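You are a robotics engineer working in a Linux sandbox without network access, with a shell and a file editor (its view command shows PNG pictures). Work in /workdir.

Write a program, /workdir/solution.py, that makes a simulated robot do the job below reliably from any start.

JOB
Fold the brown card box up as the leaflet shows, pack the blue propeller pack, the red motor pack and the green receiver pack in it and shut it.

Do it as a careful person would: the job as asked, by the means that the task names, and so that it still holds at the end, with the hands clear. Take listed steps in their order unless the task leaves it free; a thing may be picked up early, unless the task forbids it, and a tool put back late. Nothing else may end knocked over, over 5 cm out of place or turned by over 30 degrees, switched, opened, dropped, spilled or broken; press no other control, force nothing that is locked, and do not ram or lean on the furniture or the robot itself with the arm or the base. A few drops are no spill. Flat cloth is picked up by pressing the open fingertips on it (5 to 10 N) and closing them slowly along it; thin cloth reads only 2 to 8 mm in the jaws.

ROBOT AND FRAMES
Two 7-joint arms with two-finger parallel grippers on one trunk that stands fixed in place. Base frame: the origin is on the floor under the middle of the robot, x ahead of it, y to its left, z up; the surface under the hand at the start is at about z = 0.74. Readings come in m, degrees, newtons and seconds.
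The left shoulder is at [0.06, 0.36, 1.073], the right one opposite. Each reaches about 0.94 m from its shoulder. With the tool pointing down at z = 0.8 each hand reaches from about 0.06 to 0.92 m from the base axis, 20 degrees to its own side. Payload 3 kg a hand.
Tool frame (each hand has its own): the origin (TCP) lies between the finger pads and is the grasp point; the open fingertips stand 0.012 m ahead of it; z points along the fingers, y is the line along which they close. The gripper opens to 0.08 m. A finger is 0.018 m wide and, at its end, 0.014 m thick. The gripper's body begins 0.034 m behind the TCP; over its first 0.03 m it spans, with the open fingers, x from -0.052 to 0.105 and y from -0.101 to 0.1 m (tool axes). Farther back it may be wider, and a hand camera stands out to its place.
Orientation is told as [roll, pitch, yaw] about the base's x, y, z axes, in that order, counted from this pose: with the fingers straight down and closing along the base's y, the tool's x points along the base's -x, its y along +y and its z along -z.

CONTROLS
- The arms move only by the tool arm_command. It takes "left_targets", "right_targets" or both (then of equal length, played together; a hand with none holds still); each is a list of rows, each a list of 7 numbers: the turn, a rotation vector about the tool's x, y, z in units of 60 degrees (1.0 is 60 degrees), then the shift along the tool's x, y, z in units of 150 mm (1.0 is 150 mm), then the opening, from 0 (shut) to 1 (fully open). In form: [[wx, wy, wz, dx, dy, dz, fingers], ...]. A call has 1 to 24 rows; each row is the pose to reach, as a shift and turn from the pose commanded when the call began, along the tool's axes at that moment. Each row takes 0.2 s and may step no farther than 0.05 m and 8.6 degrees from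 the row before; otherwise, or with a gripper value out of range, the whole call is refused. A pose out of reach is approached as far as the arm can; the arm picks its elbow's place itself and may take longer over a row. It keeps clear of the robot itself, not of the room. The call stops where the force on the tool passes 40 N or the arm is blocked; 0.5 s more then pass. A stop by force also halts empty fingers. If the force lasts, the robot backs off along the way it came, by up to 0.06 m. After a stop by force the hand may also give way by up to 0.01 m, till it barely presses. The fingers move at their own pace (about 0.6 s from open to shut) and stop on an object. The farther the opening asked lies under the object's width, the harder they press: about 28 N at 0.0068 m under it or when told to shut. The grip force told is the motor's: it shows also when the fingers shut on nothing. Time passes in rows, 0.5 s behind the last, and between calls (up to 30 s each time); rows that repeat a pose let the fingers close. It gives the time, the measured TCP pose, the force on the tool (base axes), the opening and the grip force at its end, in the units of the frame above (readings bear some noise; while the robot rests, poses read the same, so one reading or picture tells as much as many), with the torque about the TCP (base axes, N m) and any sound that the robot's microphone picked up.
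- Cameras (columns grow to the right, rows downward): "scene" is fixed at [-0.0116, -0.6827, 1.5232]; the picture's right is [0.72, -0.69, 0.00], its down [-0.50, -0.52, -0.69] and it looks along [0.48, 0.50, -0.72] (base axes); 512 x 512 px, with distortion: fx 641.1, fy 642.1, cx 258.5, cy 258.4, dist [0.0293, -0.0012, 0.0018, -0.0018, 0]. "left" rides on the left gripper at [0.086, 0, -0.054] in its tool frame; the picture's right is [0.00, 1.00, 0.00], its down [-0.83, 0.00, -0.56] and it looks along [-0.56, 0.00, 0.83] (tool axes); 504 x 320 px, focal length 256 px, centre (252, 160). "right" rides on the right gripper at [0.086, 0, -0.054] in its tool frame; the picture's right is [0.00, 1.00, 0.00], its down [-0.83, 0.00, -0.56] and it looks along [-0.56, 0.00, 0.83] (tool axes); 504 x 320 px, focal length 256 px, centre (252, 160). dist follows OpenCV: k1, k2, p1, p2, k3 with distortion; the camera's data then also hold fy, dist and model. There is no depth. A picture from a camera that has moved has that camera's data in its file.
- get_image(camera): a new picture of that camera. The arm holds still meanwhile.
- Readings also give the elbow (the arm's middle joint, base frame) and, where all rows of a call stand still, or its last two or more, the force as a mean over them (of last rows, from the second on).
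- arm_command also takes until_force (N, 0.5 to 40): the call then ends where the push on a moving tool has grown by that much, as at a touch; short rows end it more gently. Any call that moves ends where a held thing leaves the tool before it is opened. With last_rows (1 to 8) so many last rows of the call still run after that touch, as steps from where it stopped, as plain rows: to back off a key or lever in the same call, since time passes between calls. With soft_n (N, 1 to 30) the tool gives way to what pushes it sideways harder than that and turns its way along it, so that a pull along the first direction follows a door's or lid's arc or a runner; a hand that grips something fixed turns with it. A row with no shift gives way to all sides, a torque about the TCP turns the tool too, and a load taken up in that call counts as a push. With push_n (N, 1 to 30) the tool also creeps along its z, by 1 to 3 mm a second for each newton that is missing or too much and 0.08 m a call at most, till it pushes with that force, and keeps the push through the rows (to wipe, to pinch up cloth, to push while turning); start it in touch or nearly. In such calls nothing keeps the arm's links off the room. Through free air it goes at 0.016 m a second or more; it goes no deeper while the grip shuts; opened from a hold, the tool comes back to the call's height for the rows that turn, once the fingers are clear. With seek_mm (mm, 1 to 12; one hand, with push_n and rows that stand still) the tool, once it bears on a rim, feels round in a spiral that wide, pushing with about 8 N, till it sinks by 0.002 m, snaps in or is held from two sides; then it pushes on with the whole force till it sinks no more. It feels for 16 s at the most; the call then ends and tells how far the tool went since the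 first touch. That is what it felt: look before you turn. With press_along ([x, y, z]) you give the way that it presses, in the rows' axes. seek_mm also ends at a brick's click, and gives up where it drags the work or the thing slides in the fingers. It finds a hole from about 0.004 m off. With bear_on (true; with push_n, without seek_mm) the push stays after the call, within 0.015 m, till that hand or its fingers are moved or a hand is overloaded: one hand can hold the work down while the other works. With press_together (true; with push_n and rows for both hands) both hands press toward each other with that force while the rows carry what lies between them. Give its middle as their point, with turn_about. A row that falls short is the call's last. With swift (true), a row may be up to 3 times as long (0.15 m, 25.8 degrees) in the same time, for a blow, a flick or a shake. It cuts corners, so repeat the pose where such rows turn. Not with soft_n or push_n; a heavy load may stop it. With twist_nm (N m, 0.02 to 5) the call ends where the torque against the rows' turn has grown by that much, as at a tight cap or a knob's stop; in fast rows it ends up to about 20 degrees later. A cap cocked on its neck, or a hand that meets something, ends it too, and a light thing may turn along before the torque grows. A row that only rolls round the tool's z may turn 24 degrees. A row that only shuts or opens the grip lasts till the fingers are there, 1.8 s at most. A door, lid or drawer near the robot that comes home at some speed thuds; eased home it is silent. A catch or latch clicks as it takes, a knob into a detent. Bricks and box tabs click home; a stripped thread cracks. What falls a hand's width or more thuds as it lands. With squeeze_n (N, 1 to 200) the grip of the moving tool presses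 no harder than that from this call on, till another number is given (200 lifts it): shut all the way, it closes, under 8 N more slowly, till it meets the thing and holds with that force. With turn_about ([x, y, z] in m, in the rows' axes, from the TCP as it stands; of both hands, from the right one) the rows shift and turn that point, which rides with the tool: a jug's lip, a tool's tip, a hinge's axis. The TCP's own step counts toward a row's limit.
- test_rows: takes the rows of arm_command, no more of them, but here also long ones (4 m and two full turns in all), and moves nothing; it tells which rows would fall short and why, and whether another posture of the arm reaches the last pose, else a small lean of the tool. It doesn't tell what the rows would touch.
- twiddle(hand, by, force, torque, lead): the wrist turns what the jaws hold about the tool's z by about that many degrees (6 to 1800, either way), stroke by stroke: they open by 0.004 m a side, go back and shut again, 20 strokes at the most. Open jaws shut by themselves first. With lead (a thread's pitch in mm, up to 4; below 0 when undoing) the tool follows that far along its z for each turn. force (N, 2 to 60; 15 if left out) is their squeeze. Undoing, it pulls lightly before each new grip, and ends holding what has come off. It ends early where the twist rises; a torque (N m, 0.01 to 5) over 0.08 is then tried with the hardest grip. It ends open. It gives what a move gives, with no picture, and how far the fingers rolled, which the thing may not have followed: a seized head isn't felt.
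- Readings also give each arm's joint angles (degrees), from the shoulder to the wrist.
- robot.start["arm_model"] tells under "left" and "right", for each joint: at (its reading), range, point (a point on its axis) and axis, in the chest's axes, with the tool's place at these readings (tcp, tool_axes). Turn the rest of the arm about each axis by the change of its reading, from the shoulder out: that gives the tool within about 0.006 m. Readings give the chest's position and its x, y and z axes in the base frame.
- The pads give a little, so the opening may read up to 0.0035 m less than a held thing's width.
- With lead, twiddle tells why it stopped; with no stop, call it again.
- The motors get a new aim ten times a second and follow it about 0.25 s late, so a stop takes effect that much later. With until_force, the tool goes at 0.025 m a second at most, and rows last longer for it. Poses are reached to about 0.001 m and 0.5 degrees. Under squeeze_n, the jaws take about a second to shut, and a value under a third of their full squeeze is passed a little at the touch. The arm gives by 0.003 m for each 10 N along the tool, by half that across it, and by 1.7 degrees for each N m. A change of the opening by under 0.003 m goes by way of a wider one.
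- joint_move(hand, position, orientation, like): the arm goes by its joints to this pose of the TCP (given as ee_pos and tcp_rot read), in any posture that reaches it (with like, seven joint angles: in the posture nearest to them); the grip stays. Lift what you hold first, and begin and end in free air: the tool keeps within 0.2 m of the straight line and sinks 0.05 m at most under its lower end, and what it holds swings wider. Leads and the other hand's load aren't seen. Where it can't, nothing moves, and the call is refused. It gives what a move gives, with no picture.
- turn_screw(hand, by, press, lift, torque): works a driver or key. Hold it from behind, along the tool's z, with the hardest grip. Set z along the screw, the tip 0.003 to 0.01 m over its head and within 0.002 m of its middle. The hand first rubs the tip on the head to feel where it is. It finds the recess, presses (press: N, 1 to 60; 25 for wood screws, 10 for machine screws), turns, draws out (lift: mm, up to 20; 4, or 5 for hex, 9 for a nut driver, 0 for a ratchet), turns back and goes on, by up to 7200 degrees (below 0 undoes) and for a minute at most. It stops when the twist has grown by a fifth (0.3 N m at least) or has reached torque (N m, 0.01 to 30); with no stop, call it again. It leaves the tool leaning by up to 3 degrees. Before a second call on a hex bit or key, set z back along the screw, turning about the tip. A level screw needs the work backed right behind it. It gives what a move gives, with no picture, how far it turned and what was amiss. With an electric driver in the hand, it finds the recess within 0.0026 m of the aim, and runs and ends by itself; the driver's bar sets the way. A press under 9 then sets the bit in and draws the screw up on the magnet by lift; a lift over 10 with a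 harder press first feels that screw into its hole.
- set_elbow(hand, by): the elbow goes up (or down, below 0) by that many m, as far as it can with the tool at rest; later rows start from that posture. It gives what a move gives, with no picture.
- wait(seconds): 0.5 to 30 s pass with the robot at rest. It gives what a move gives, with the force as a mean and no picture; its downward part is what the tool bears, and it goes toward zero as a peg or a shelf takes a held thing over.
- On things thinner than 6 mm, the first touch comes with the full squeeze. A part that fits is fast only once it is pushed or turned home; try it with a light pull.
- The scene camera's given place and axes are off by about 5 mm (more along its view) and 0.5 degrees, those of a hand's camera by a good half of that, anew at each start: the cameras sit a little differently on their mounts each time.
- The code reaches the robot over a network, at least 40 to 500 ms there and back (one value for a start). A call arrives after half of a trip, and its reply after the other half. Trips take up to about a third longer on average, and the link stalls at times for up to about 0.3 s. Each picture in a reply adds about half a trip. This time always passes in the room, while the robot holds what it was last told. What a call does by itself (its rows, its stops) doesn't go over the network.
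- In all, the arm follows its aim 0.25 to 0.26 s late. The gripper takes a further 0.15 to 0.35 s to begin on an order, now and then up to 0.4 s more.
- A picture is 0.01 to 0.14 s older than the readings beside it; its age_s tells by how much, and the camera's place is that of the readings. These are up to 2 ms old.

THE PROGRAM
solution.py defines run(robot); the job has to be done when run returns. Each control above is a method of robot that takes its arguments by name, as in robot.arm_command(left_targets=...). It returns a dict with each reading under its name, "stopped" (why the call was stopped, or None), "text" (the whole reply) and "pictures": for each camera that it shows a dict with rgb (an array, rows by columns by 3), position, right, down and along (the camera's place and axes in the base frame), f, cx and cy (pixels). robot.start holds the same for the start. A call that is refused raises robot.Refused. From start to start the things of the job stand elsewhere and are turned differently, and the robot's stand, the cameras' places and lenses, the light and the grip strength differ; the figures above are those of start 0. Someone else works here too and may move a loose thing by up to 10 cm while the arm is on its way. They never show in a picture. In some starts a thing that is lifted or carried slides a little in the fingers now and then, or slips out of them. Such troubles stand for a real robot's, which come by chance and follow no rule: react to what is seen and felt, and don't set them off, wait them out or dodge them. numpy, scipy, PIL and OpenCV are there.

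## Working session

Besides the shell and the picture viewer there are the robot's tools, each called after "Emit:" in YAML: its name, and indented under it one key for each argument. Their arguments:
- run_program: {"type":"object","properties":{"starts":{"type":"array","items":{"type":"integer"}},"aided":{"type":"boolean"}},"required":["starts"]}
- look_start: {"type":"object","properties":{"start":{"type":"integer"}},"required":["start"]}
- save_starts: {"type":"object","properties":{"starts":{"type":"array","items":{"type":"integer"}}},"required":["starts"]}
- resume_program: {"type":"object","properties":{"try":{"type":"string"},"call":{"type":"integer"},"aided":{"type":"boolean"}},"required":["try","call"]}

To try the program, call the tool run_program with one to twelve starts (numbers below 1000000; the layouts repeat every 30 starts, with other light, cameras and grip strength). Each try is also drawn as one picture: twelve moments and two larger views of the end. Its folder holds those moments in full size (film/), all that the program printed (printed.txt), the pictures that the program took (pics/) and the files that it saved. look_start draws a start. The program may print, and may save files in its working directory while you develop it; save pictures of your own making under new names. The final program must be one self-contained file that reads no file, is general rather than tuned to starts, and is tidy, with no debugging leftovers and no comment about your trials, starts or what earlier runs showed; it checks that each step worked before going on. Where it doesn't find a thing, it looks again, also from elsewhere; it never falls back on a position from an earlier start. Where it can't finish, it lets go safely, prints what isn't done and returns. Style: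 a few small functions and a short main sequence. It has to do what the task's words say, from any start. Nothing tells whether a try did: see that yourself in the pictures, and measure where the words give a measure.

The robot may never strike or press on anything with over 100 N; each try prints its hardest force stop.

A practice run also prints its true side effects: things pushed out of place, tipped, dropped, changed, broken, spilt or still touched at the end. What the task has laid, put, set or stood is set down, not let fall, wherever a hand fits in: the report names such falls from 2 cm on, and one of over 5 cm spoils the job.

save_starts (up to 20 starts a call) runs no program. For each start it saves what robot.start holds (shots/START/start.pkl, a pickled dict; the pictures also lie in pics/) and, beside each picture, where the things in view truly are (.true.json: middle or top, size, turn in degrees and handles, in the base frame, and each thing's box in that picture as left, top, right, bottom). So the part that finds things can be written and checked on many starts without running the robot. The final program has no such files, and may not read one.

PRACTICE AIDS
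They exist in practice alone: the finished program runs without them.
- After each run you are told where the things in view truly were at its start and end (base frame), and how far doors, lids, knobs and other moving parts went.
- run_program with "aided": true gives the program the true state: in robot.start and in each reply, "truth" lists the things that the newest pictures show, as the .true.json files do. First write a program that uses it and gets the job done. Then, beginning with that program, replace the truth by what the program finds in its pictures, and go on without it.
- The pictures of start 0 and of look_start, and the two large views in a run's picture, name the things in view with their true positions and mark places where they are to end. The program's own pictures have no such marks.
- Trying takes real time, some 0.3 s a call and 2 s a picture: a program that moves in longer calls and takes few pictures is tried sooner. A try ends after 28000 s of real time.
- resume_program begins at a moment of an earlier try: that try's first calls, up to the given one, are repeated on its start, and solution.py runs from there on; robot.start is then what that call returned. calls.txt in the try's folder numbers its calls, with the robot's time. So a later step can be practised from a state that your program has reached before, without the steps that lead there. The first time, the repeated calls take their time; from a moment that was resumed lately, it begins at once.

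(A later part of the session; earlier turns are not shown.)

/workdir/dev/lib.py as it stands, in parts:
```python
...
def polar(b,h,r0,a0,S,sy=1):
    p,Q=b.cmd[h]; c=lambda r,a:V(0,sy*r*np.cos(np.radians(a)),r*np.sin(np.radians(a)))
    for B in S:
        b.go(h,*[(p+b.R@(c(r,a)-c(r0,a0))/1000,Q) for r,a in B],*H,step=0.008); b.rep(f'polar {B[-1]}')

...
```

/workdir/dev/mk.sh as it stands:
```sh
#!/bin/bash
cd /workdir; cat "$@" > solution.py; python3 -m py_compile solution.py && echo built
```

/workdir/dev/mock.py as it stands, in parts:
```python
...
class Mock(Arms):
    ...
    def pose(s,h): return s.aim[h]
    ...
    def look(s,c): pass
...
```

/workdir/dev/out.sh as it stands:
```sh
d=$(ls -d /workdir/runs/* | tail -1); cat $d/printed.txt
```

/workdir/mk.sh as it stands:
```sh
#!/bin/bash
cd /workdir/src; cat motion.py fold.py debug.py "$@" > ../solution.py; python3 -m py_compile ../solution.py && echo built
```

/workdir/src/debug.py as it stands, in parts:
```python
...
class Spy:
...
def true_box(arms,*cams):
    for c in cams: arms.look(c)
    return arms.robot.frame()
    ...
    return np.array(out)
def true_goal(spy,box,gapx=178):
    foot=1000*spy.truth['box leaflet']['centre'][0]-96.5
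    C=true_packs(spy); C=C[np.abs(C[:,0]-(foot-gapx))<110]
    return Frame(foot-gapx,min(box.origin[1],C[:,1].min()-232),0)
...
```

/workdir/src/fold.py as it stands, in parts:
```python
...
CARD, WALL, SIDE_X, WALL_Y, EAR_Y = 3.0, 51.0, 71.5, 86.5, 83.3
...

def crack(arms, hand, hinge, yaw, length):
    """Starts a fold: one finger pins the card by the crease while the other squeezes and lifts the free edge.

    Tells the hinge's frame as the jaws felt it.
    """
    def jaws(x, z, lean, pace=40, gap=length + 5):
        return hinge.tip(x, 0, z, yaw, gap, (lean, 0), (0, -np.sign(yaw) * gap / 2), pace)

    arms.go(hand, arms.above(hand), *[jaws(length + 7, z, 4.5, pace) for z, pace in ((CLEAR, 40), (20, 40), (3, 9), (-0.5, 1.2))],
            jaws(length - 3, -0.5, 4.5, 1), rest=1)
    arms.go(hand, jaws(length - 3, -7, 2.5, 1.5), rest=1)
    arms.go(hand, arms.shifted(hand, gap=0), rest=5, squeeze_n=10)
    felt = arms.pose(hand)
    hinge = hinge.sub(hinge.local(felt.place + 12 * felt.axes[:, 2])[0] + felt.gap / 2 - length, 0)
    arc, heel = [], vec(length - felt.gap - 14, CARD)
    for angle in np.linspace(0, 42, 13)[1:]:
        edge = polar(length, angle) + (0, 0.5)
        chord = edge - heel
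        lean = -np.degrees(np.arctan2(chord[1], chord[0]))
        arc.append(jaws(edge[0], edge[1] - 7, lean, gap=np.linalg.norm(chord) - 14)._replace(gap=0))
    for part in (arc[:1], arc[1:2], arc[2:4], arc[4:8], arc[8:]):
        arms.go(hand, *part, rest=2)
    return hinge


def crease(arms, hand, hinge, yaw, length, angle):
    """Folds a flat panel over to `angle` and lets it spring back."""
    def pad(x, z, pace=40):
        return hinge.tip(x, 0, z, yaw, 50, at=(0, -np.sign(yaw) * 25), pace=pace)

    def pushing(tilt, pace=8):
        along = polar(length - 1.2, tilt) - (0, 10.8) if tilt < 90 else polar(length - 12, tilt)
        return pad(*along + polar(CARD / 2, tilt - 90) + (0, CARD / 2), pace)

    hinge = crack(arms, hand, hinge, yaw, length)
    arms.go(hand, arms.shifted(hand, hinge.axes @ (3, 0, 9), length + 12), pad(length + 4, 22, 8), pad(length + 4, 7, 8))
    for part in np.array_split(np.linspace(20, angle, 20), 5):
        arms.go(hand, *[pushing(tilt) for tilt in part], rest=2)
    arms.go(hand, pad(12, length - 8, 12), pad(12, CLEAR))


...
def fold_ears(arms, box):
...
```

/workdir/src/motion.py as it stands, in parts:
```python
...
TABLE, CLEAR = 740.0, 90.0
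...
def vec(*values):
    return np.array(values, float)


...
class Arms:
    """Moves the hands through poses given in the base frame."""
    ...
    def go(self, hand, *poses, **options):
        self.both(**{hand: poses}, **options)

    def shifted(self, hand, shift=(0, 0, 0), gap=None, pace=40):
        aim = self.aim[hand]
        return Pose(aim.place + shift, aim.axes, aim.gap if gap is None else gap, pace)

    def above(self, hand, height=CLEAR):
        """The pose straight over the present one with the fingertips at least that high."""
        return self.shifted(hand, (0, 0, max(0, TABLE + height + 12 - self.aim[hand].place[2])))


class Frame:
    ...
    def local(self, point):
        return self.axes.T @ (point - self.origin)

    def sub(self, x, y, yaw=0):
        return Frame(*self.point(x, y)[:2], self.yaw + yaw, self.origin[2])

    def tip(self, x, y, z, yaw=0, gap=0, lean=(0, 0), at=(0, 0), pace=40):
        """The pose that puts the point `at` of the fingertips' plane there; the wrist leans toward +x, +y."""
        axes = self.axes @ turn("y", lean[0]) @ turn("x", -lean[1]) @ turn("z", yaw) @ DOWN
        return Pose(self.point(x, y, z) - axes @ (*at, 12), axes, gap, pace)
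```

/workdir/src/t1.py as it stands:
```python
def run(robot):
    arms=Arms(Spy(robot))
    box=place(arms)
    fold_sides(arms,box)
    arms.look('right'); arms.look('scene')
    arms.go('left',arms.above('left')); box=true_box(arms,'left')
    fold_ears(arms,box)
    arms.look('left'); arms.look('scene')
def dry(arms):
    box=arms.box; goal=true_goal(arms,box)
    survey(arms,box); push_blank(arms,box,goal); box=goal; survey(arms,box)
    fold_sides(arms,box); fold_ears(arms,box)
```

```bash
cd /workdir; cut -c1-200 runs/044_start0/printed.txt | head -60
```

```text
frame [ 479.8 -162.4  740. ] 2.0
[1] hold:134 L[  0.2 112.4  30.4] g0 F[ 0.1 -0.  -0.6] box[0. 0. 1.] 0 t0  
[2] hold:135 L[  0.1 112.3   6. ] g0 F[-0.1  0.3  0.7] box[0. 0. 1.] 0 t0  
[3] hold:136 L[ -0.1 111.7   3.1] g0 F[-1.8  0.9  4.1] box[0. 0. 1.] 0 t0  
[4] hold:137 L[ -0.1 111.7   3.1] g0 F[-3.1  4.  11.6] box[0. 0. 1.] 0 t0  
[5] hold:134 lF[-4.  3. 10.] R[   0.5 -219.3   32.9] g0 F[ 0.8  0.2 -0.4] box[0. 0. 2.] 0 t0  
[6] hold:135 lF[-4.  3. 12.] R[  -0.8 -221.     6.4] g0 F[-0.6 -0.4  0.1] box[0. 0. 2.] 0 t0  
[7] hold:136 lF[-3.  3. 11.] R[   0.1 -221.2    3.2] g0 F[ 1.  -1.8  5.4] box[ 0. -1.  1.] 0 t0  
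[8] hold:137 lF[-3.  3. 11.] R[   0.  -221.2    3.2] g0 F[-2.6 -0.4 10. ] box[ 0. -1.  1.] 0 t0  
[9] slide_blank:150 L[-49.6 112.7   3.3] g0 F[ 1.7  0.2 10.5] R[ -58.8 -218.2    3.2] g0 F[ 5.7  0.4 10.6] box[-43.   1.   2.] 0 t0  
[10] slide_blank:151 L[-51.3 112.8 147. ] g0 F[ 0.5  0.5 -0.8] R[ -62.3 -219.3  147.8] g0 F[ 0.3 -0.5  0.3] box[-43.   1.   2.] 0 t0  
[11] true_box:281 look right 
frame [ 436.6 -163.4  740. ] 2.3
[12] hold:134 L[  0.2 112.5  33. ] g0 F[-0.  -0.4  0.5] box[0. 0. 2.] -0 t0  
[13] hold:135 L[  1.  111.8   8.2] g0 F[-0.1 -0.3 -0.3] box[0. 0. 2.] -0 t0  
[14] hold:136 L[  0.7 111.3   3.1] g0 F[-1.6  0.7  5.2] box[0. 0. 2.] -0 t0  
[15] hold:137 L[  0.8 111.2   3.1] g0 F[-2.4  3.1  9.3] box[0. 0. 2.] -0 t0  
[16] hold:134 lF[-3.  3. 11.] R[   0.7 -219.1   32.1] g0 F[-0.5 -0.5  0.8] box[ 0. -1.  2.] -0 t0  
[17] hold:135 lF[-1.  2. 10.] R[   0.3 -219.6    6.4] g0 F[-0.2 -1.1  0.9] box[ 0. -1.  2.] -0 t0  
[18] hold:136 lF[0. 1. 8.] R[  -0.1 -219.7    3.1] g0 F[-1.2  0.3  4.9] box[ 0. -1.  2.] -0 t0  
[19] hold:137 lF[-0.  1.  8.] R[  -0.1 -219.7    3. ] g0 F[-3.2 -0.2 11.1] box[ 0. -1.  2.] -0 t0  
[20] slide_blank:150 L[ -6.  111.1   3.1] g0 F[ 2.1 -0.4  8.2] R[ -17.5 -219.6    3.1] g0 F[4.8 1.7 9.3] box[-7. -0.  2.] -0 t0  
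[21] slide_blank:151 L[ -8.6 112.4 149.1] g0 F[0.  0.1 0.1] R[ -20.5 -219.6  149.9] g0 F[ 0.1 -0.4  0.5] box[-8. -0.  2.] -0 t0  
[22] true_box:281 look right 
frame [ 429.4 -163.6  740. ] 1.5
[23] hold:134 L[ -1.7 111.5  32. ] g0 F[ 0.6 -0.   1.1] box[-0. -0.  2.] 0 t0  
[24] hold:135 L[  0.2 110.6   6.1] g0 F[ 0.5  0.8 -0.4] box[-0. -0.  2.] 0 t0  
[25] hold:136 L[  0.5 112.1   3.1] g0 F[-1.2  1.9  4.2] box[-0. -0.  2.] 0 t0  
[26] hold:137 L[  0.5 112.1   3.1] g0 F[-2.4  3.2  9.7] box[-0. -0.  2.] 0 t0  
[27] hold:134 lF[-3.  3. 12.] R[   1.  -219.3   33.1] g0 F[-0.1 -0.1  0.2] box[-0. -0.  2.] 0 t0  
[28] hold:135 lF[-2.  3. 10.] R[   0.8 -219.7    7.3] g0 F[ 0.3 -0.  -0.5] box[-0. -0.  2.] 0 t0  
[29] hold:136 lF[-2.  2.  9.] R[  -0.1 -219.8    3.2] g0 F[-1.8 -0.4  6.2] box[-0. -0.  2.] 0 t0  
[30] hold:137 lF[-1.  2.  9.] R[  -0.1 -219.8    3.1] g0 F[-3.  -0.1 11.4] box[-0. -0.  1.] 0 t0  
[31] slide_blank:150 L[  0.3 111.6   3.2] g0 F[ 1.3 -0.1 10.3] R[  -8.  -220.2    3.2] g0 F[4.5 0.7 8.7] box[-1. -0.  2.] -1 t0  
[32] slide_blank:151 L[ -2.9 111.8 148.5] g0 F[0.4 0.6 0.4] R[ -11.  -219.8  149.9] g0 F[-0.2  0.4  0.2] box[-2. -0.  2.] -1 t0  
[33] true_box:281 look right 
frame [ 427.4 -164.4  740. ] 1.0
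[34] run:292 R[  0.  -60.1 151. ] g80 F[-0.1  0.5 -0.1] box[-0.  0.  2.] -0 t0  
[35] run:292 look right 
[36] hold:134 L[ -0.9 177.2  32.2] g80 F[-1.4  0.2  0.3] box[-0.  0.  2.] -0 t0  
[37] hold:135 L[  0.4 177.2   6.7] g80 F[1.1 0.1 0. ] box[-0.  0.  2.] -0 t0  
[38] hold:136 L[  0.5 176.7   3.2] g80 F[-2.2 -0.3  5.4] box[-0.  0.  1.] -0 t0  
[39] hold:137 L[  0.5 176.7   3. ] g80 F[-5.2  6.2 21.3] box[-0.  0.  2.] -0 t0  
[40] feel_edge:157 lF[-6.  7. 22.] R[88.8 59.7 29.3] g80 F[-0.9  0.2  0. ] box[-0.  0.  2.] -0 t0  
[41] feel_edge:158 lF[-5.  5. 22.] R[88.5 59.7  7.6] g80 F[-0.1  0.1 -0.2] box[-0.  0.  2.] -0 t0  
[42] feel_edge:159 lF[-5.  6. 21.] R[86.9 59.6  3.8] g80 F[0.2 0.3 0. ] box[-0.  0.  2.] -0 t0  
[43] feel_edge:164 lF[-5.  6. 21.] R[86.4 59.8  3.1] g80 F[-0.2 -0.2 -0. ] box[-0.  0.  2.] -0 t0  
[44] feel_edge:164 lF[-5.  6. 21.] R[84.7 59.9  2.5] g80 F[-0.2  0.   0.1] box[-0.  0.  2.] -0 t0  
[45] feel_edge:164 lF[-5.  6. 21.] R[82.5 59.5  2.8] g80 F[ 0.   0.4 -0.1] box[-0.  0.  2.] -0 t0  
[46] feel_edge:164 lF[-5.  6. 21.] R[82.1 59.1  3.2] g80 F[ 3.6 -0.3 -0.3] box[-0. -1.  2.] -0 t0  
[47] feel_edge:164 lF[-5.  6. 21.] R[81.9 59.   2.8] g80 F[ 5.4 -1.1  0.3] box[-0. -1.  2.] -0 t0  
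[48] feel_edge:164 lF[-5.  5. 21.] R[81.9 58.9  2.8] g80 F[ 5.3 -1.5  0.6] box[-0. -1.  2.] -0 t0  
[49] feel_edge:164 lF[-5.  5. 21.] R[81.4 58.4  2.7] g80 F[ 6.  -1.1  0.2] box[-1. -1.  2.] -0 t0  
[50] feel_edge:164 lF[-5.  5. 21.] R[81.3 58.5  2.7] g80 F[ 7.4 -2.  -0.1] box[-1. -1.  2.] -0 t0  
[51] crack:179 lF[-4.  5. 20.] R[76.4 59.1 16.3] g80 F[ 0.2 -0.5  0.1] box[-1. -1.  2.] -1 t0 ls=1 
[52] crack:179 lF[-4.  5. 21.] R[69.3 60.  30.2] g80 F[-0.1  0.1 -0.1] box[-1. -1.  2.] -1 t0 ls=1 
[53] crack:179 lF[-4.  5. 21.] R[59.3 60.  40.4] g80 F[-0.3  0.4 -0.1] box[-1. -1.  2.] -1 t0 ls=1 
[54] crease:196 lF[-4.  5. 21.] R[83.9 60.2 14. ] g80 F[ 0.  -0.   0.1] box[-1. -1.  2.] -1 t0 ls=1 
[55] crease:197 lF[-4.  5. 21.] R[55.4 59.9 36.8] g80 F[0.3 0.1 0.2] box[-1. -1.  2.] -1 t0 ls=1 
[56] crease:198 lF[-5.  4. 20.] R[46.5 60.  39.9] g50 F[-0.2  0.1  0. ] box[-1. -1.  2.] -1 t0 ls=1 
```

```bash
cd /workdir; python3 - <<'E'
s=open('src/fold.py').read()
a=s.index('def crack('); b=s.index('def crease(')
s=s[:a]+'''def crack(arms, hand, hinge, yaw, length):
    """Starts a fold: one finger pins the card by the crease while the other squeezes and lifts the free edge.

    Tells the hinge's frame as the jaws felt it.
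    """
    def jaws(x, z, lean, pace=40, gap=72):
        return hinge.tip(x, 0, z, yaw, gap, (lean, 0), (0, -np.sign(yaw) * gap / 2), pace)

    arms.go(hand, arms.above(hand), *[jaws(length + 7, z, 4, pace) for z, pace in ((CLEAR, 40), (20, 40), (3, 9), (-1, 1.2))],
            jaws(length - 3, -1, 4, 1), rest=1)
    arms.go(hand, jaws(length - 3, -9, 2, 1.5), rest=1)
    arms.go(hand, arms.shifted(hand, gap=0), rest=3, squeeze_n=14)
    felt = arms.pose(hand)
    hinge = hinge.sub(hinge.local(felt.place + 12 * felt.axes[:, 2])[0] + felt.gap / 2 - length, 0)
    arc, heel = [], vec(length - felt.gap - 14, CARD)
    for angle in np.linspace(0, 42, 13)[1:]:
        edge = polar(length, angle) + (0, 0.5)
        chord = edge - heel
        lean = -np.degrees(np.arctan2(chord[1], chord[0]))
        arc.append(jaws(edge[0] - 3, edge[1] - 9, lean, gap=np.linalg.norm(chord) - 14)._replace(gap=0))
    for part in (arc[:2], arc[2:4], arc[4:6], arc[6:9], arc[9:]):
        arms.go(hand, *part, rest=1)
    return hinge


'''+s[b:]
s=s.replace("arms.shifted(hand, hinge.axes @ (3, 0, 9), length + 12)","arms.shifted(hand, hinge.axes @ (3, 0, 11), 80)")
open('src/fold.py','w').write(s)
s=open('src/debug.py').read()
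s=s.replace("gapx=178","gapx=188")
open('src/debug.py','w').write(s)
E
./mk.sh t1.py
```

```text
built
```

Emit:
run_program:
  starts: [5]
  aided: true

```text
start 5: the program crashed; ended at 90 s after 35 calls; force stops 1, the hardest at 40 N; side effects: spares box is still touched; spares box back is still touched; picture: runs/050_start5/film.png
truly, at the start (base frame, m): brown card box middle [0.473, -0.14, 0.741], turned 179.0 degrees; blue propeller pack middle [0.391, 0.129, 0.749], turned -26.0 degrees; brown card box inside top [0.473, -0.141, 0.743], turned 179.0 degrees; red motor pack middle [0.551, 0.09, 0.75], turned -56.0 degrees; green receiver pack middle [0.579, 0.172, 0.748], turned -29.0 degrees; box leaflet middle [0.699, -0.17, 0.873], turned -90.0 degrees; brown card box left side middle [0.57, -0.14, 0.741], turned to -0.0 degrees (shut 90.0, open 0.0); brown card box left back ear middle [0.569, -0.252, 0.741], turned to 0.0 degrees (shut 90.0, open 0.0); brown card box back wall middle [0.472, -0.252, 0.741], turned to -0.0 degrees (shut 90.0, open 0.0); brown card box left front ear middle [0.571, -0.028, 0.741], turned to -0.0 degrees (shut 90.0, open 0.0); brown card box left lid wing middle [0.558, -0.363, 0.741], turned to 0.0 degrees (shut 90.0, open 0.0); brown card box front wall middle [0.474, -0.027, 0.741], turned to -0.0 degrees (shut 90.0, open 0.0); brown card box lid middle [0.471, -0.359, 0.741], turned to 0.0 degrees (shut 90.0, open 0.0); brown card box right side middle [0.376, -0.139, 0.741], turned to -0.0 degrees (shut 90.0, open 0.0); brown card box right back ear middle [0.375, -0.25, 0.741], turned to 0.0 degrees (shut 90.0, open 0.0); brown card box wall top middle [0.474, 0.002, 0.741], turned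 to -0.0 degrees (shut 90.0, open 0.0)
truly, at the end (base frame, m): brown card box middle [0.421, -0.139, 0.741], turned 178.0 degrees; blue propeller pack middle [0.391, 0.129, 0.749], turned -26.0 degrees; brown card box inside top [0.421, -0.14, 0.743], turned 178.0 degrees; red motor pack middle [0.551, 0.09, 0.75], turned -56.0 degrees; green receiver pack middle [0.579, 0.172, 0.748], turned -29.0 degrees; brown card box back wall middle [0.418, -0.251, 0.741], turned to -0.0 degrees (shut 90.0, open 0.0); brown card box right side middle [0.325, -0.136, 0.749], turned to 16.8 degrees (shut 90.0, open 0.0); brown card box right front ear middle [0.329, -0.023, 0.749], turned to 0.0 degrees (shut 90.0, open 0.0); brown card box lid middle [0.415, -0.358, 0.742], turned to 0.0 degrees (shut 90.0, open 0.0); brown card box right back ear middle [0.322, -0.247, 0.749], turned to 0.0 degrees (shut 90.0, open 0.0); brown card box left back ear middle [0.515, -0.253, 0.742], turned to 0.0 degrees (shut 90.0, open 0.0); brown card box front wall middle [0.425, -0.026, 0.742], turned to 0.7 degrees (shut 90.0, open 0.0); brown card box left lid wing middle [0.501, -0.364, 0.742], turned to 0.0 degrees (shut 90.0, open 0.0); brown card box right lid wing middle [0.328, -0.358, 0.742], turned to 0.0 degrees (shut 90.0, open 0.0); brown card box wall top middle [0.426, 0.002, 0.742], turned to -0.1 degrees (shut 90.0, open 0.0); brown card box inner wall middle [0.427, 0.031, 0.742], turned to 0.0 degrees (shut 90.0, open 0.0)
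truly, parts that move: brown card box left side turns from 90 (shut) to 0 (open) degrees: -0 at the start, -0 to 10.8 on the way, 0.3 at the end; brown card box left back ear turns from 90 (shut) to 0 (open) degrees: 0 at the start, 0 to 0 on the way, 0 at the end; brown card box back wall turns from 90 (shut) to 0 (open) degrees: -0 at the start, -0.1 to -0 on the way, -0 at the end; brown card box left front ear turns from 90 (shut) to 0 (open) degrees: -0 at the start, -0 to 0.5 on the way, 0.5 at the end; brown card box left lid wing turns from 90 (shut) to 0 (open) degrees: 0 at the start, 0 to 0 on the way, 0 at the end; brown card box front wall turns from 90 (shut) to 0 (open) degrees: -0 at the start, -0 to 0.7 on the way, 0.7 at the end; brown card box lid turns from 90 (shut) to 0 (open) degrees: 0 at the start, 0 to 1 on the way, 0 at the end; brown card box right side turns from 90 (shut) to 0 (open) degrees: -0 at the start, -0 to 42.7 on the way, 16.8 at the end
] rF[-0.  1. 29.] box[ 3. -1.  1.] -1 t0 l=1 
[28] crack:178 L[-83.2  39.    0.5] g71.7/0 F[-3.5  4.  17.1] T[ 0.1 -0.7  0.2] rF[ 0.  2. 27.] box[ 3. -1.  1.] -1 t0 l=1 
[29] crack:179 L[-82.9  38.9   0.5] g71.3/11 F[-3.   3.3 18. ] T[ 0.1 -0.6  0.1] rF[ 0.  2. 28.] box[ 3. -1.  1.] -1 t0 l=1 
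[30] crack:189 L[-82.4  38.8   3.9] g70.5/12 F[-10.8   6.   17.4] T[ 0.1 -0.6  0. ] rF[ 0.  2. 27.] box[ 3. -1.  1.] -1 t0 l=1 rs=7 
[31] crack:189 L[-82.2  38.8   6.4] g70.3/13 F[-10.1   3.   15. ] T[ 0.1 -0.7  0.1] rF[ 1.  2. 27.] box[ 3. -1.  1.] -1 t0 l=1 rs=13 
[32] crack:189 L[-81.4  39.    9.8] g69.6/13 F[-9.6  2.7 16.1] T[ 0.1 -0.7  0.2] rF[ 0.  0. 27.] box[ 4. -1.  1.] -1 t0 l=1 rs=20 
[33] crack:189 L[-79.2  38.9  15.2] g67.6/12 F[-9.7  6.1 18.3] T[ 0.  -0.5  0.1] rF[ 0.  2. 28.] box[ 4. -1.  1.] -1 t0 l=1 rs=31 
[34] crack:189 L[-76.   38.9  20.4] g64.8/13 F[-9.5  7.  23. ] T[ 0.  -0.3 -0.1] rF[ 1.  1. 27.] box[ 4. -1.  1.] -1 t0 l=1 rs=43 
[35] crease:203 L[-76.5  37.7  23.3] g74.6/0 F[1.  1.5 0.2] T[0. 0. 0.] box[ 6. -2.  1.] -2 t0 rs=17 ['stops so far: 1, the hardest at 40 N', 'stopped in row 2 (left hand): the force on the tool passed its limit at 40 N (the readings are from after the stop); the commanded pose is now the mea']
Traceback (most recent call last):
  File "solution.py", line 335, in run
    fold_sides(arms,box)
    ~~~~~~~~~~^^^^^^^^^^
  File "solution.py", line 213, in fold_sides
    crease(arms, "left", box.sub(side * SIDE_X, 40, 90 - 90 * side), -90 * side, WALL, 155)
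    ~~~~~~^^^^^^^^^^^^^^^^^^^^^^^^^^^^^^^^^^^^^^^^^^^^^^^^^^^^^^^^^^^^^^^^^^^^^^^^^^^^^^^^^
  File "solution.py", line 203, in crease
    arms.go(hand, arms.shifted(hand, hinge.axes @ (3, 0, 11), 80), pad(length + 4, 22, 8), pad(length + 4, 7, 8))
    ~~~~~~~^^^^^^^^^^^^^^^^^^^^^^^^^^^^^^^^^^^^^^^^^^^^^^^^^^^^^^^^^^^^^^^^^^^^^^^^^^^^^^^^^^^^^^^^^^^^^^^^^^^^^^
  File "solution.py", line 92, in go
    self.both(**{hand: poses}, **options)
    ~~~~~~~~~^^^^^^^^^^^^^^^^^^^^^^^^^^^^
  File "solution.py", line 89, in both
    raise Trouble(f"a move was stopped: {why}")
<run_path>.Trouble: a move was stopped: stopped in row 2 (left hand): the force on the tool passed its limit at 40 N (the readings are from after the stop); the commanded pose is now the measured one
```

```bash
cd /workdir; bash dev/out.sh | cut -c1-200
```

```text
frame [ 473.1 -139.6  740. ] -0.5
goal [ 414.5 -139.6  740. ]
[1] survey:324 L[ 59.3 131.8 169.6] g80.1/0 F[-0.5 -0.1  0.3] T[-0.1  0.   0. ] R[  60.3 -202.2  170.2] g80.2/0 F[0.3 1.2 0.2] T[-0. -0.  0.] box[-0. -0.  1.] -1 t0  
[2] true_box:311 look right 
[3] true_box:311 look left 
frame [ 473.1 -139.6  740. ] -0.5
[4] push_blank:164 L[ 90.2 163.    1.7] g0.0/26 F[0.2 0.5 0.5] T[0. 0. 0.] R[  77.9 -330.3    1.9] g0.0/27 F[-0.3 -0.8  0.4] T[0. 0. 0.] box[-0. -0.  1.] -1 t0  
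[5] push_blank:165 L[ 20.4 159.2   0.6] g0.0/26 F[ 1.3  0.3 -0.5] T[ 0.  0. -0.] R[  11.9 -325.2    2.2] g0.0/27 F[-0.5  0.8 -0.2] T[-0. -0.  0.] box[-57.   2.   2.] 0 t0  
[6] survey:324 L[  1.3 129.2 171.9] g79.4/0 F[ 0.1 -0.7 -0.4] T[ 0. -0.  0.] R[   3.7 -201.9  171.4] g80.0/0 F[ 0.4  0.2 -0.8] T[0. 0. 0.] box[-57.   2.   2.] 0 t0  
[7] true_box:311 look right 
[8] true_box:311 look left 
frame [ 416.3 -136.6  740. ] -0.2
[9] fold_sides:210 L[  0.2 109.8  90.7] g69.4/0 F[0.2 0.3 0.3] T[0. 0. 0.] box[-0. -0.  2.] 0 t0  
[10] hold:144 R[  -0.1 -124.7    6.2] g80.0/0 F[-4.5  3.7 16.6] T[-0.   0.1 -0. ] box[-0. -0.  2.] 0 t0  
[11] hold:144 R[  -0.1 -124.7    6. ] g80.0/0 F[-5.3  1.5 29.1] T[-0.1  0.2  0. ] box[-0. -0.  2.] 0 t0  
[12] crack:176 L[86.2 39.7  3.4] g72.2/2 F[5.3 0.3 2.9] T[-0.  -0.2 -0. ] rF[-5.  1. 29.] box[-0. -0.  2.] 0 t0  
[13] crack:178 L[86.4 39.6  1.8] g71.9/1 F[ 0.1  4.9 17.5] T[0.1 0.1 0.1] rF[-5.  1. 30.] box[-0. -0.  1.] 0 t0 l=1 
[14] crack:179 L[88.9 39.4  1.6] g66.2/12 F[ 6.6  2.8 16.1] T[0.1 0.2 0.2] rF[-4.  1. 29.] box[-0. -0.  1.] 0 t0 l=1 
[15] crack:189 L[88.7 39.4  4.4] g65.5/13 F[ 5.1  4.  15.5] T[-0.   0.6  0.2] rF[-4.  2. 29.] box[-0. -0.  1.] 0 t0 ls=6 l=1 
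[16] crack:189 L[88.4 39.3  7. ] g65.4/12 F[ 5.9  2.2 14. ] T[0.1 0.7 0.2] rF[-4.  2. 29.] box[-0. -0.  1.] 0 t0 ls=11 l=1 
[17] crack:189 L[79.6 37.5  7.3] g19.4/4 F[-5.  -1.   4.7] T[ 0.1 -0.   0. ] rF[ 1.  3. 25.] box[ 3. -0.  1.] -1 t0  
[18] crack:189 L[81.5 40.4  8.8] g0.1/0 F[0.4 0.1 0.6] T[ 0. -0.  0.] rF[-0.  2. 29.] box[ 3. -1.  1.] -1 t0  
[19] crack:189 L[78.7 40.4 13.3] g0.1/0 F[-0.1 -0.   0. ] T[-0.  0.  0.] rF[-1.  2. 29.] box[ 3. -1.  1.] -1 t0  
[20] crease:203 L[100.6  40.2   6.8] g50.4/0 F[ 0.7 -0.1  0.4] T[-0. -0.  0.] rF[-0.  3. 28.] box[ 3. -1.  1.] -1 t0 l=1 
[21] crease:205 L[83.9 39.6 23. ] g50.4/0 F[-0.4  0.2 -0.2] T[ 0.  0. -0.] rF[-0.  2. 29.] box[ 3. -1.  1.] -1 t0 l=1 
[22] crease:205 L[64.7 39.5 37.4] g50.4/0 F[-0.2  0.2  0.1] T[0. 0. 0.] rF[-1.  2. 28.] box[ 3. -1.  1.] -1 t0 l=1 
[23] crease:205 L[41.8 39.3 40.5] g50.4/0 F[-0.5  0.1 -0. ] T[ 0.  0. -0.] rF[-1.  2. 28.] box[ 3. -1.  1.] -1 t0 l=1 
[24] crease:205 L[24.4 39.9 34.4] g50.4/0 F[-0.   0.  -0.2] T[ 0.1 -0.   0. ] rF[-0.  2. 28.] box[ 3. -1.  1.] -1 t0 l=1 
[25] crease:205 L[11.6 39.2 19.3] g50.4/0 F[ 0.1  0.  -0.4] T[ 0.   0.  -0.1] rF[-0.  2. 28.] box[ 3. -1.  1.] -1 t0 l=1 
[26] crease:206 L[58.2 40.  90. ] g50.4/0 F[-0.3 -0.7  0.1] T[-0.  0.  0.] rF[-1.  1. 28.] box[ 3. -1.  1.] -1 t0 l=1 
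[27] crack:176 L[-83.7  39.6   2.4] g72.1/0 F[ 0.5 -0.2  0. ] T[-0. -0. -0.] rF[-0.  1. 29.] box[ 3. -1.  1.] -1 t0 l=1 
[28] crack:178 L[-83.2  39.    0.5] g71.7/0 F[-3.5  4.  17.1] T[ 0.1 -0.7  0.2] rF[ 0.  2. 27.] box[ 3. -1.  1.] -1 t0 l=1 
[29] crack:179 L[-82.9  38.9   0.5] g71.3/11 F[-3.   3.3 18. ] T[ 0.1 -0.6  0.1] rF[ 0.  2. 28.] box[ 3. -1.  1.] -1 t0 l=1 
[30] crack:189 L[-82.4  38.8   3.9] g70.5/12 F[-10.8   6.   17.4] T[ 0.1 -0.6  0. ] rF[ 0.  2. 27.] box[ 3. -1.  1.] -1 t0 l=1 rs=7 
[31] crack:189 L[-82.2  38.8   6.4] g70.3/13 F[-10.1   3.   15. ] T[ 0.1 -0.7  0.1] rF[ 1.  2. 27.] box[ 3. -1.  1.] -1 t0 l=1 rs=13 
[32] crack:189 L[-81.4  39.    9.8] g69.6/13 F[-9.6  2.7 16.1] T[ 0.1 -0.7  0.2] rF[ 0.  0. 27.] box[ 4. -1.  1.] -1 t0 l=1 rs=20 
[33] crack:189 L[-79.2  38.9  15.2] g67.6/12 F[-9.7  6.1 18.3] T[ 0.  -0.5  0.1] rF[ 0.  2. 28.] box[ 4. -1.  1.] -1 t0 l=1 rs=31 
[34] crack:189 L[-76.   38.9  20.4] g64.8/13 F[-9.5  7.  23. ] T[ 0.  -0.3 -0.1] rF[ 1.  1. 27.] box[ 4. -1.  1.] -1 t0 l=1 rs=43 
[35] crease:203 L[-76.5  37.7  23.3] g74.6/0 F[1.  1.5 0.2] T[0. 0. 0.] box[ 6. -2.  1.] -2 t0 rs=17 ['stops so far: 1, the hardest at 40 N', 'stopped in row 2 (left hand): the force on the tool passe
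Traceback (most recent call last):
  File "solution.py", line 335, in run
    fold_sides(arms,box)
    ~~~~~~~~~~^^^^^^^^^^
  File "solution.py", line 213, in fold_sides
    crease(arms, "left", box.sub(side * SIDE_X, 40, 90 - 90 * side), -90 * side, WALL, 155)
    ~~~~~~^^^^^^^^^^^^^^^^^^^^^^^^^^^^^^^^^^^^^^^^^^^^^^^^^^^^^^^^^^^^^^^^^^^^^^^^^^^^^^^^^
  File "solution.py", line 203, in crease
    arms.go(hand, arms.shifted(hand, hinge.axes @ (3, 0, 11), 80), pad(length + 4, 22, 8), pad(length + 4, 7, 8))
    ~~~~~~~^^^^^^^^^^^^^^^^^^^^^^^^^^^^^^^^^^^^^^^^^^^^^^^^^^^^^^^^^^^^^^^^^^^^^^^^^^^^^^^^^^^^^^^^^^^^^^^^^^^^^^
  File "solution.py", line 92, in go
    self.both(**{hand: poses}, **options)
    ~~~~~~~~~^^^^^^^^^^^^^^^^^^^^^^^^^^^^
  File "solution.py", line 89, in both
    raise Trouble(f"a move was stopped: {why}")
<run_path>.Trouble: a move was stopped: stopped in row 2 (left hand): the force on the tool passed its limit at 40 N (the readings are from after the stop); the commanded pose is now the measured one
```

```bash
cd /workdir; python3 - <<'E'
s=open('src/fold.py').read()
a=s.index('    arc, heel = [], vec('); b=s.index('def crease(')
s=s[:a]+'''    arc, heel = [], vec(length - felt.gap - 14, CARD)
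    for angle in (8, 19, 31, 42):
        edge = polar(length, angle) + (0, 0.5)
        chord = edge - heel
        lean = -np.degrees(np.arctan2(chord[1], chord[0]))
        arc.append(jaws(edge[0] - 3, edge[1] - 9, lean, gap=np.linalg.norm(chord) - 14))
    eased = arc[-1]._replace(gap=arc[-1].gap + 3)
    arms.go(hand, *[pose._replace(gap=0) for pose in arc], eased, eased, eased)
    arms.go(hand, arms.shifted(hand, hinge.axes @ (3, 0, 12), pace=6))
    return hinge


'''+s[b:]
s=s.replace("arms.shifted(hand, hinge.axes @ (3, 0, 11), 80), pad(length + 4, 22, 8), pad(length + 4, 7, 8))","pad(length + 4, 26, 8), pad(length + 4, 7, 8), squeeze_n=200)")
open('src/fold.py','w').write(s)
E
cat > src/t2.py <<'E'
def run(robot):
    arms=Arms(Spy(robot)); box=true_box(arms,'left')
    arms.aim['right']=box.tip(0,-125,3+3.3-9,90,80,(0,-22))
    for side in (1, -1):
        crease(arms, "left", box.sub(side * SIDE_X, 40, 90 - 90 * side), -90 * side, WALL, 155)
    arms.look('right'); arms.look('scene')
    arms.go('left',arms.above('left')); box=true_box(arms,'left')
    fold_ears(arms,box)
    arms.look('left'); arms.look('scene')
E
./mk.sh t2.py
```

```text
built
```

Emit:
resume_program:
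  try: "050_start5"
  call: 11
  aided: true

```text
start 5: the program crashed; ended at 117 s after 38 calls; force stops 1, the hardest at 40 N; side effects: spares box back is still touched; picture: runs/051_start5/film.png
truly, at the start (base frame, m): brown card box middle [0.473, -0.14, 0.741], turned 179.0 degrees; blue propeller pack middle [0.391, 0.129, 0.749], turned -26.0 degrees; brown card box inside top [0.473, -0.141, 0.743], turned 179.0 degrees; red motor pack middle [0.551, 0.09, 0.75], turned -56.0 degrees; green receiver pack middle [0.579, 0.172, 0.748], turned -29.0 degrees; box leaflet middle [0.699, -0.17, 0.873], turned -90.0 degrees; brown card box left side middle [0.57, -0.14, 0.741], turned to -0.0 degrees (shut 90.0, open 0.0); brown card box left back ear middle [0.569, -0.252, 0.741], turned to 0.0 degrees (shut 90.0, open 0.0); brown card box back wall middle [0.472, -0.252, 0.741], turned to -0.0 degrees (shut 90.0, open 0.0); brown card box left front ear middle [0.571, -0.028, 0.741], turned to -0.0 degrees (shut 90.0, open 0.0); brown card box left lid wing middle [0.558, -0.363, 0.741], turned to 0.0 degrees (shut 90.0, open 0.0); brown card box front wall middle [0.474, -0.027, 0.741], turned to -0.0 degrees (shut 90.0, open 0.0); brown card box lid middle [0.471, -0.359, 0.741], turned to 0.0 degrees (shut 90.0, open 0.0); brown card box right side middle [0.376, -0.139, 0.741], turned to -0.0 degrees (shut 90.0, open 0.0); brown card box right back ear middle [0.375, -0.25, 0.741], turned to 0.0 degrees (shut 90.0, open 0.0); brown card box wall top middle [0.474, 0.002, 0.741], turned to -0.0 degrees (shut 90.0, open 0.0)
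truly, at the end (base frame, m): brown card box middle [0.422, -0.142, 0.742], turned 177.0 degrees; blue propeller pack middle [0.391, 0.129, 0.749], turned -26.0 degrees; brown card box inside top [0.422, -0.144, 0.744], turned 177.0 degrees; red motor pack middle [0.551, 0.09, 0.75], turned -56.0 degrees; green receiver pack middle [0.579, 0.172, 0.748], turned -29.0 degrees; brown card box back wall middle [0.417, -0.254, 0.741], turned to 0.4 degrees (shut 90.0, open 0.0); brown card box right back ear middle [0.332, -0.249, 0.764], turned to -15.9 degrees (shut 90.0, open 0.0); brown card box lid middle [0.413, -0.361, 0.741], turned to 0.0 degrees (shut 90.0, open 0.0); brown card box left front ear middle [0.524, -0.034, 0.743], turned to 0.1 degrees (shut 90.0, open 0.0); brown card box left back ear middle [0.514, -0.258, 0.742], turned to 1.2 degrees (shut 90.0, open 0.0); brown card box front wall middle [0.427, -0.03, 0.742], turned to -1.6 degrees (shut 90.0, open 0.0); brown card box wall top middle [0.428, -0.001, 0.742], turned to 0.5 degrees (shut 90.0, open 0.0); brown card box inner wall middle [0.43, 0.027, 0.742], turned to 1.2 degrees (shut 90.0, open 0.0); brown card box right front ear middle [0.376, -0.057, 0.775], turned to 89.9 degrees (shut 90.0, open 0.0); brown card box left lid wing middle [0.499, -0.368, 0.742], turned to 0.1 degrees (shut 90.0, open 0.0); brown card box right lid wing middle [0.326, -0.361, 0.742], turned to 0.0 degrees (shut 90.0, open 0.0)
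truly, parts that move: brown card box left side turns from 90 (shut) to 0 (open) degrees: -0 at the start, -0 to 0.1 on the way, 0.1 at the end; brown card box left back ear turns from 90 (shut) to 0 (open) degrees: 0 at the start, 0 to 1.2 on the way, 1.2 at the end; brown card box back wall turns from 90 (shut) to 0 (open) degrees: -0 at the start, -0.1 to 0.4 on the way, 0.4 at the end; brown card box left front ear turns from 90 (shut) to 0 (open) degrees: -0 at the start, -0 to 0.1 on the way, 0.1 at the end; brown card box left lid wing turns from 90 (shut) to 0 (open) degrees: 0 at the start, 0 to 0.1 on the way, 0.1 at the end; brown card box front wall turns from 90 (shut) to 0 (open) degrees: -0 at the start, -1.8 to 0.2 on the way, -1.6 at the end; brown card box lid turns from 90 (shut) to 0 (open) degrees: 0 at the start, 0 to 1 on the way, 0 at the end; brown card box right side turns from 90 (shut) to 0 (open) degrees: -0 at the start, -0 to 143.4 on the way, 75 at the end
. -0.] rF[-0. -0. 29.] box[0. 0. 2.] -0 t0 rbe=-16 rs=74 
[31] fold_ear:226 L[-60.9  95.2  34.5] g47.6/0 F[-1.1 -0.  -0.6] T[-0.  0. -0.] rF[  2. -10.  27.] box[ 5. -5.  2.] -2 t0 lbe=1 rbe=-16 fw=-1 iw=1 rfe=82 rs=81 
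[32] fold_ear:228 L[-66.4  45.8  34.6] g12.8/0 F[-0.5  0.6 -0.2] T[ 0. -0.  0.] rF[ 2. -9. 27.] box[ 5. -5.  2.] -2 t0 lbe=1 rbe=-16 fw=-2 iw=1 rfe=169 rs=83 
[33] fold_ear:229 L[-64.1 103.3  80.1] g46.7/0 F[-0.1  0.3  0.7] T[ 0.1 -0.  -0. ] rF[ 3. -9. 26.] box[ 5. -5.  2.] -2 t0 lbe=1 rbe=-16 fw=-2 iw=1 rfe=90 rs=75 
[34] fold_ear:225 L[ 99.5 120.4  37.1] g0.0/23 F[-0.2  0.2  0. ] T[-0. -0.  0.] rF[ 2. -8. 28.] box[ 5. -5.  2.] -2 t0 lbe=1 rbe=-16 fw=-2 iw=1 
[35] fold_ear:226 L[64.3 96.  34.6] g47.1/0 F[ 0.9  0.4 -0.6] T[-0. -0. -0.] rF[ 2. -8. 27.] box[ 5. -5.  2.] -2 t0 lbe=1 rbe=-16 fw=-2 iw=1 rfe=90 
[36] fold_ear:228 L[67.1 46.6 35.9] g13.0/0 F[-0.3 -0.  -0.1] T[0. 0. 0.] rF[ 2. -8. 28.] box[ 5. -5.  2.] -2 t0 lbe=1 rbe=-16 fw=-2 rfe=90 
[37] fold_ear:229 L[ 64.4 103.8  81.2] g47.2/0 F[-0.1 -0.5  0.5] T[ 0.   0.  -0.1] rF[ 3. -8. 27.] box[ 5. -5.  2.] -2 t0 lbe=1 rbe=-16 fw=-2 iw=1 rfe=90 
[38] hold:144 R[   0.6 -127.1    6.5] g80.2/1 F[-0.1  0.4  2.1] T[-0.   0.1 -0. ] box[ 3. -4.  2.] -2 t0 lbe=1 rbe=-16 fw=-2 iw=1 rfe=90 ['stops so far: 1, the hardest at 40 N', 'stopped in row 2 (right hand): the force on the tool passed its limit at 40 N (the readings are from after the stop); the commanded pose is now the me']
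Traceback (most recent call last):
  File "solution.py", line 340, in run
    fold_ears(arms,box)
    ~~~~~~~~~^^^^^^^^^^
  File "solution.py", line 237, in fold_ears
    hold(arms, box, "right", -240)
    ~~~~^^^^^^^^^^^^^^^^^^^^^^^^^^
  File "solution.py", line 144, in hold
    arms.go(hand, arms.above(hand), *descent(at, z, force), rest=2)
    ~~~~~~~^^^^^^^^^^^^^^^^^^^^^^^^^^^^^^^^^^^^^^^^^^^^^^^^^^^^^^^^
  File "solution.py", line 92, in go
    self.both(**{hand: poses}, **options)
    ~~~~~~~~~^^^^^^^^^^^^^^^^^^^^^^^^^^^^
  File "solution.py", line 89, in both
    raise Trouble(f"a move was stopped: {why}")
<run_path>.Trouble: a move was stopped: stopped in row 2 (right hand): the force on the tool passed its limit at 40 N (the readings are from after the stop); the commanded pose is now the measured one
```

```bash
cd /workdir; bash dev/out.sh | cut -c1-200
```

```text
[1] true_box:312 look left 
frame [ 415.6 -136.6  740. ] -0.2
[2] crack:176 L[86.5 40.2  3.1] g72.2/2 F[5.1 1.3 4.1] T[ 0.1 -0.2  0. ] rF[-3.  2. 28.] box[ 0. -0.  1.] 0 t0  
[3] crack:178 L[86.6 39.9  1.9] g71.4/1 F[ 2.   4.6 17.2] T[ 0.1  0.1 -0. ] rF[-2.  3. 27.] box[ 0. -0.  1.] 0 t0  
[4] crack:179 L[88.1 39.8  1.9] g67.8/12 F[ 4.4  4.3 16.9] T[0.1 0.4 0. ] rF[-2.  2. 28.] box[ 0. -0.  1.] 0 t0  
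[5] crack:189 L[81.4 39.2 20.4] g62.9/0 F[ 7.1  0.8 15.9] T[ 0.   0.4 -0. ] rF[-2.  2. 28.] box[ 0. -0.  1.] 0 t0  
[6] crack:190 L[80.7 39.6 24.5] g64.8/0 F[ 0.4  0.3 -0.4] T[ 0. -0.  0.] rF[-3.  2. 29.] box[ 0. -0.  1.] 0 t0  
[7] crease:204 L[101.1  40.9   7. ] g49.9/0 F[-0.7  0.3  0. ] T[ 0.  0. -0.] rF[-1.  2. 28.] box[ 0. -0.  1.] 0 t0  
[8] crease:206 L[85.4 41.3 23.3] g49.9/0 F[ 0.  -0.2  0.2] T[-0.  0. -0.] rF[-2.  2. 28.] box[ 0. -0.  1.] 0 t0  
[9] crease:206 L[65.2 40.9 37.4] g49.9/0 F[-0.1 -0.  -0.1] T[ 0.  0. -0.] rF[-2.  2. 28.] box[ 0. -0.  1.] 0 t0  
[10] crease:206 L[42.  40.8 40.8] g49.9/0 F[-0.2 -0.1  0.1] T[0. 0. 0.] rF[-2.  2. 28.] box[ 0. -0.  1.] 0 t0  
[11] crease:206 L[24.3 40.  33.7] g49.9/0 F[-0.  -0.1 -0.2] T[-0.  0.  0.] rF[-2.  2. 28.] box[ 0. -0.  1.] 0 t0  
[12] crease:206 L[12.3 39.8 19.1] g49.9/0 F[-0.1  0.2  0.1] T[ 0. -0. -0.] rF[-3.  2. 28.] box[ 0. -0.  1.] 0 t0  
[13] crease:207 L[56.5 41.7 90.3] g49.9/0 F[-0.3  0.7  0.7] T[0. 0. 0.] rF[-3.  2. 29.] box[ 0. -0.  1.] 0 t0  
[14] crack:176 L[-85.1  40.2   0.8] g72.6/3 F[-5.1  2.8  1.7] T[ 0.   0.1 -0.1] rF[-1.  2. 29.] box[ 0. -0.  1.] 0 t0 l=1 
[15] crack:178 L[-84.7  40.    0.5] g72.5/3 F[-9.6  8.5 22.8] T[ 0.1 -0.7  0.1] rF[-1.  2. 27.] box[ 0. -0.  1.] 0 t0 l=1 
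[16] crack:179 L[-84.6  39.9   0.4] g72.2/13 F[-9.2  8.4 22.5] T[ 0.1 -0.6  0. ] rF[-1.  1. 27.] box[ 1. -1.  1.] 0 t0 l=1 
[17] crack:189 L[-77.7  39.4  18.9] g66.9/0 F[-14.7   6.9  23. ] T[ 0.1 -0.6 -0. ] rF[ 0. -1. 27.] box[ 2. -1.  1.] -1 t0 rs=40 
[18] crack:190 L[-76.5  39.8  24.3] g68.7/0 F[-0.   0.6  0.7] T[ 0.  0. -0.] rF[-0. -0. 28.] box[ 2. -1.  1.] -1 t0 rs=16 
[19] crease:204 L[-99.5  39.9   5.9] g50.6/0 F[-0.4 -0.  -0.3] T[0. 0. 0.] rF[-1.  0. 27.] box[ 2. -1.  1.] -1 t0 rs=16 
[20] crease:206 L[-85.4  40.5  21.5] g51.5/3 F[-6.2  0.9 -0.1] T[-0.   0.  -0.1] rF[-0.  0. 28.] box[ 2. -1.  2.] -1 t0 rs=34 
[21] crease:206 L[-64.8  39.8  37.1] g51.2/3 F[-5.3  1.   2.2] T[-0.   0.1 -0. ] rF[-0. -0. 28.] box[ 3. -1.  1.] -1 t0 rs=65 
[22] crease:206 L[-42.2  39.7  40.8] g51.2/2 F[-3.9 -1.6  0.1] T[-0.  0. -0.] rF[-0.  0. 28.] box[ 3. -1.  1.] -1 t0 rs=92 
[23] crease:206 L[-23.9  39.3  34.4] g50.8/1 F[-2.9 -0.6  5. ] T[-0.   0.2 -0. ] rF[-0. -0. 27.] box[ 3. -1.  1.] -1 t0 rbe=-22 rs=121 
[24] crease:206 L[-12.7  38.8  24.6] g51.6/4 F[-10.2   1.8  15.8] T[ 0.   0.5 -0.1] rF[ 1. -0. 27.] box[ 3. -1.  1.] -1 t0 rbe=-37 rfe=-11 rs=143 
[25] crease:207 L[-55.5  41.4  90.5] g50.4/0 F[0.5 0.3 0.2] T[ 0.  0. -0.] rF[-1. -1. 28.] box[ 3. -1.  2.] -1 t0 rbe=-16 rfe=-3 rs=75 
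[26] run:338 look right rbe=-16 rfe=-3 rs=75
[27] run:338 look scene l=1 rbe=-16 rfe=-3 rs=75
[28] run:339 L[-55.4  41.2  90.4] g50.4/0 F[-0.2 -0.   0. ] T[-0. -0. -0.] rF[-0.  0. 28.] box[ 3. -1.  2.] -1 t0 l=1 rbe=-16 rfe=-3 rs=75 
[29] true_box:312 look left l=1 rbe=-16 rfe=-3 rs=75
frame [ 418.6 -138.   740. ] -1.0
[30] fold_ear:225 L[-99.  119.8  34.5] g0.0/26 F[-0.7  0.2  0.8] T[-0. -0. -0.] rF[-0. -0. 29.] box[0. 0. 2.] -0 t0 rbe=-16 rs=74 
[31] fold_ear:226 L[-60.9  95.2  34.5] g47.6/0 F[-1.1 -0.  -0.6] T[-0.  0. -0.] rF[  2. -10.  27.] box[ 5. -5.  2.] -2 t0 lbe=1 rbe=-16 fw=-1 iw=1 rfe=82 rs=81 
[32] fold_ear:228 L[-66.4  45.8  34.6] g12.8/0 F[-0.5  0.6 -0.2] T[ 0. -0.  0.] rF[ 2. -9. 27.] box[ 5. -5.  2.] -2 t0 lbe=1 rbe=-16 fw=-2 iw=1 rfe=169 rs=83 
[33] fold_ear:229 L[-64.1 103.3  80.1] g46.7/0 F[-0.1  0.3  0.7] T[ 0.1 -0.  -0. ] rF[ 3. -9. 26.] box[ 5. -5.  2.] -2 t0 lbe=1 rbe=-16 fw=-2 iw=1 rfe=90 rs=75 
[34] fold_ear:225 L[ 99.5 120.4  37.1] g0.0/23 F[-0.2  0.2  0. ] T[-0. -0.  0.] rF[ 2. -8. 28.] box[ 5. -5.  2.] -2 t0 lbe=1 rbe=-16 fw=-2 iw=1 
[35] fold_ear:226 L[64.3 96.  34.6] g47.1/0 F[ 0.9  0.4 -0.6] T[-0. -0. -0.] rF[ 2. -8. 27.] box[ 5. -5.  2.] -2 t0 lbe=1 rbe=-16 fw=-2 iw=1 rfe=90 
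[36] fold_ear:228 L[67.1 46.6 35.9] g13.0/0 F[-0.3 -0.  -0.1] T[0. 0. 0.] rF[ 2. -8. 28.] box[ 5. -5.  2.] -2 t0 lbe=1 rbe=-16 fw=-2 rfe=90 
[37] fold_ear:229 L[ 64.4 103.8  81.2] g47.2/0 F[-0.1 -0.5  0.5] T[ 0.   0.  -0.1] rF[ 3. -8. 27.] box[ 5. -5.  2.] -2 t0 lbe=1 rbe=-16 fw=-2 iw=1 rfe=90 
[38] hold:144 R[   0.6 -127.1    6.5] g80.2/1 F[-0.1  0.4  2.1] T[-0.   0.1 -0. ] box[ 3. -4.  2.] -2 t0 lbe=1 rbe=-16 fw=-2 iw=1 rfe=90 ['stops so far: 1, the hardest at 40 N', 'stopped in row 2 (rig
Traceback (most recent call last):
  File "solution.py", line 340, in run
    fold_ears(arms,box)
    ~~~~~~~~~^^^^^^^^^^
  File "solution.py", line 237, in fold_ears
    hold(arms, box, "right", -240)
    ~~~~^^^^^^^^^^^^^^^^^^^^^^^^^^
  File "solution.py", line 144, in hold
    arms.go(hand, arms.above(hand), *descent(at, z, force), rest=2)
    ~~~~~~~^^^^^^^^^^^^^^^^^^^^^^^^^^^^^^^^^^^^^^^^^^^^^^^^^^^^^^^^
  File "solution.py", line 92, in go
    self.both(**{hand: poses}, **options)
    ~~~~~~~~~^^^^^^^^^^^^^^^^^^^^^^^^^^^^
  File "solution.py", line 89, in both
    raise Trouble(f"a move was stopped: {why}")
<run_path>.Trouble: a move was stopped: stopped in row 2 (right hand): the force on the tool passed its limit at 40 N (the readings are from after the stop); the commanded pose is now the measured one
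```

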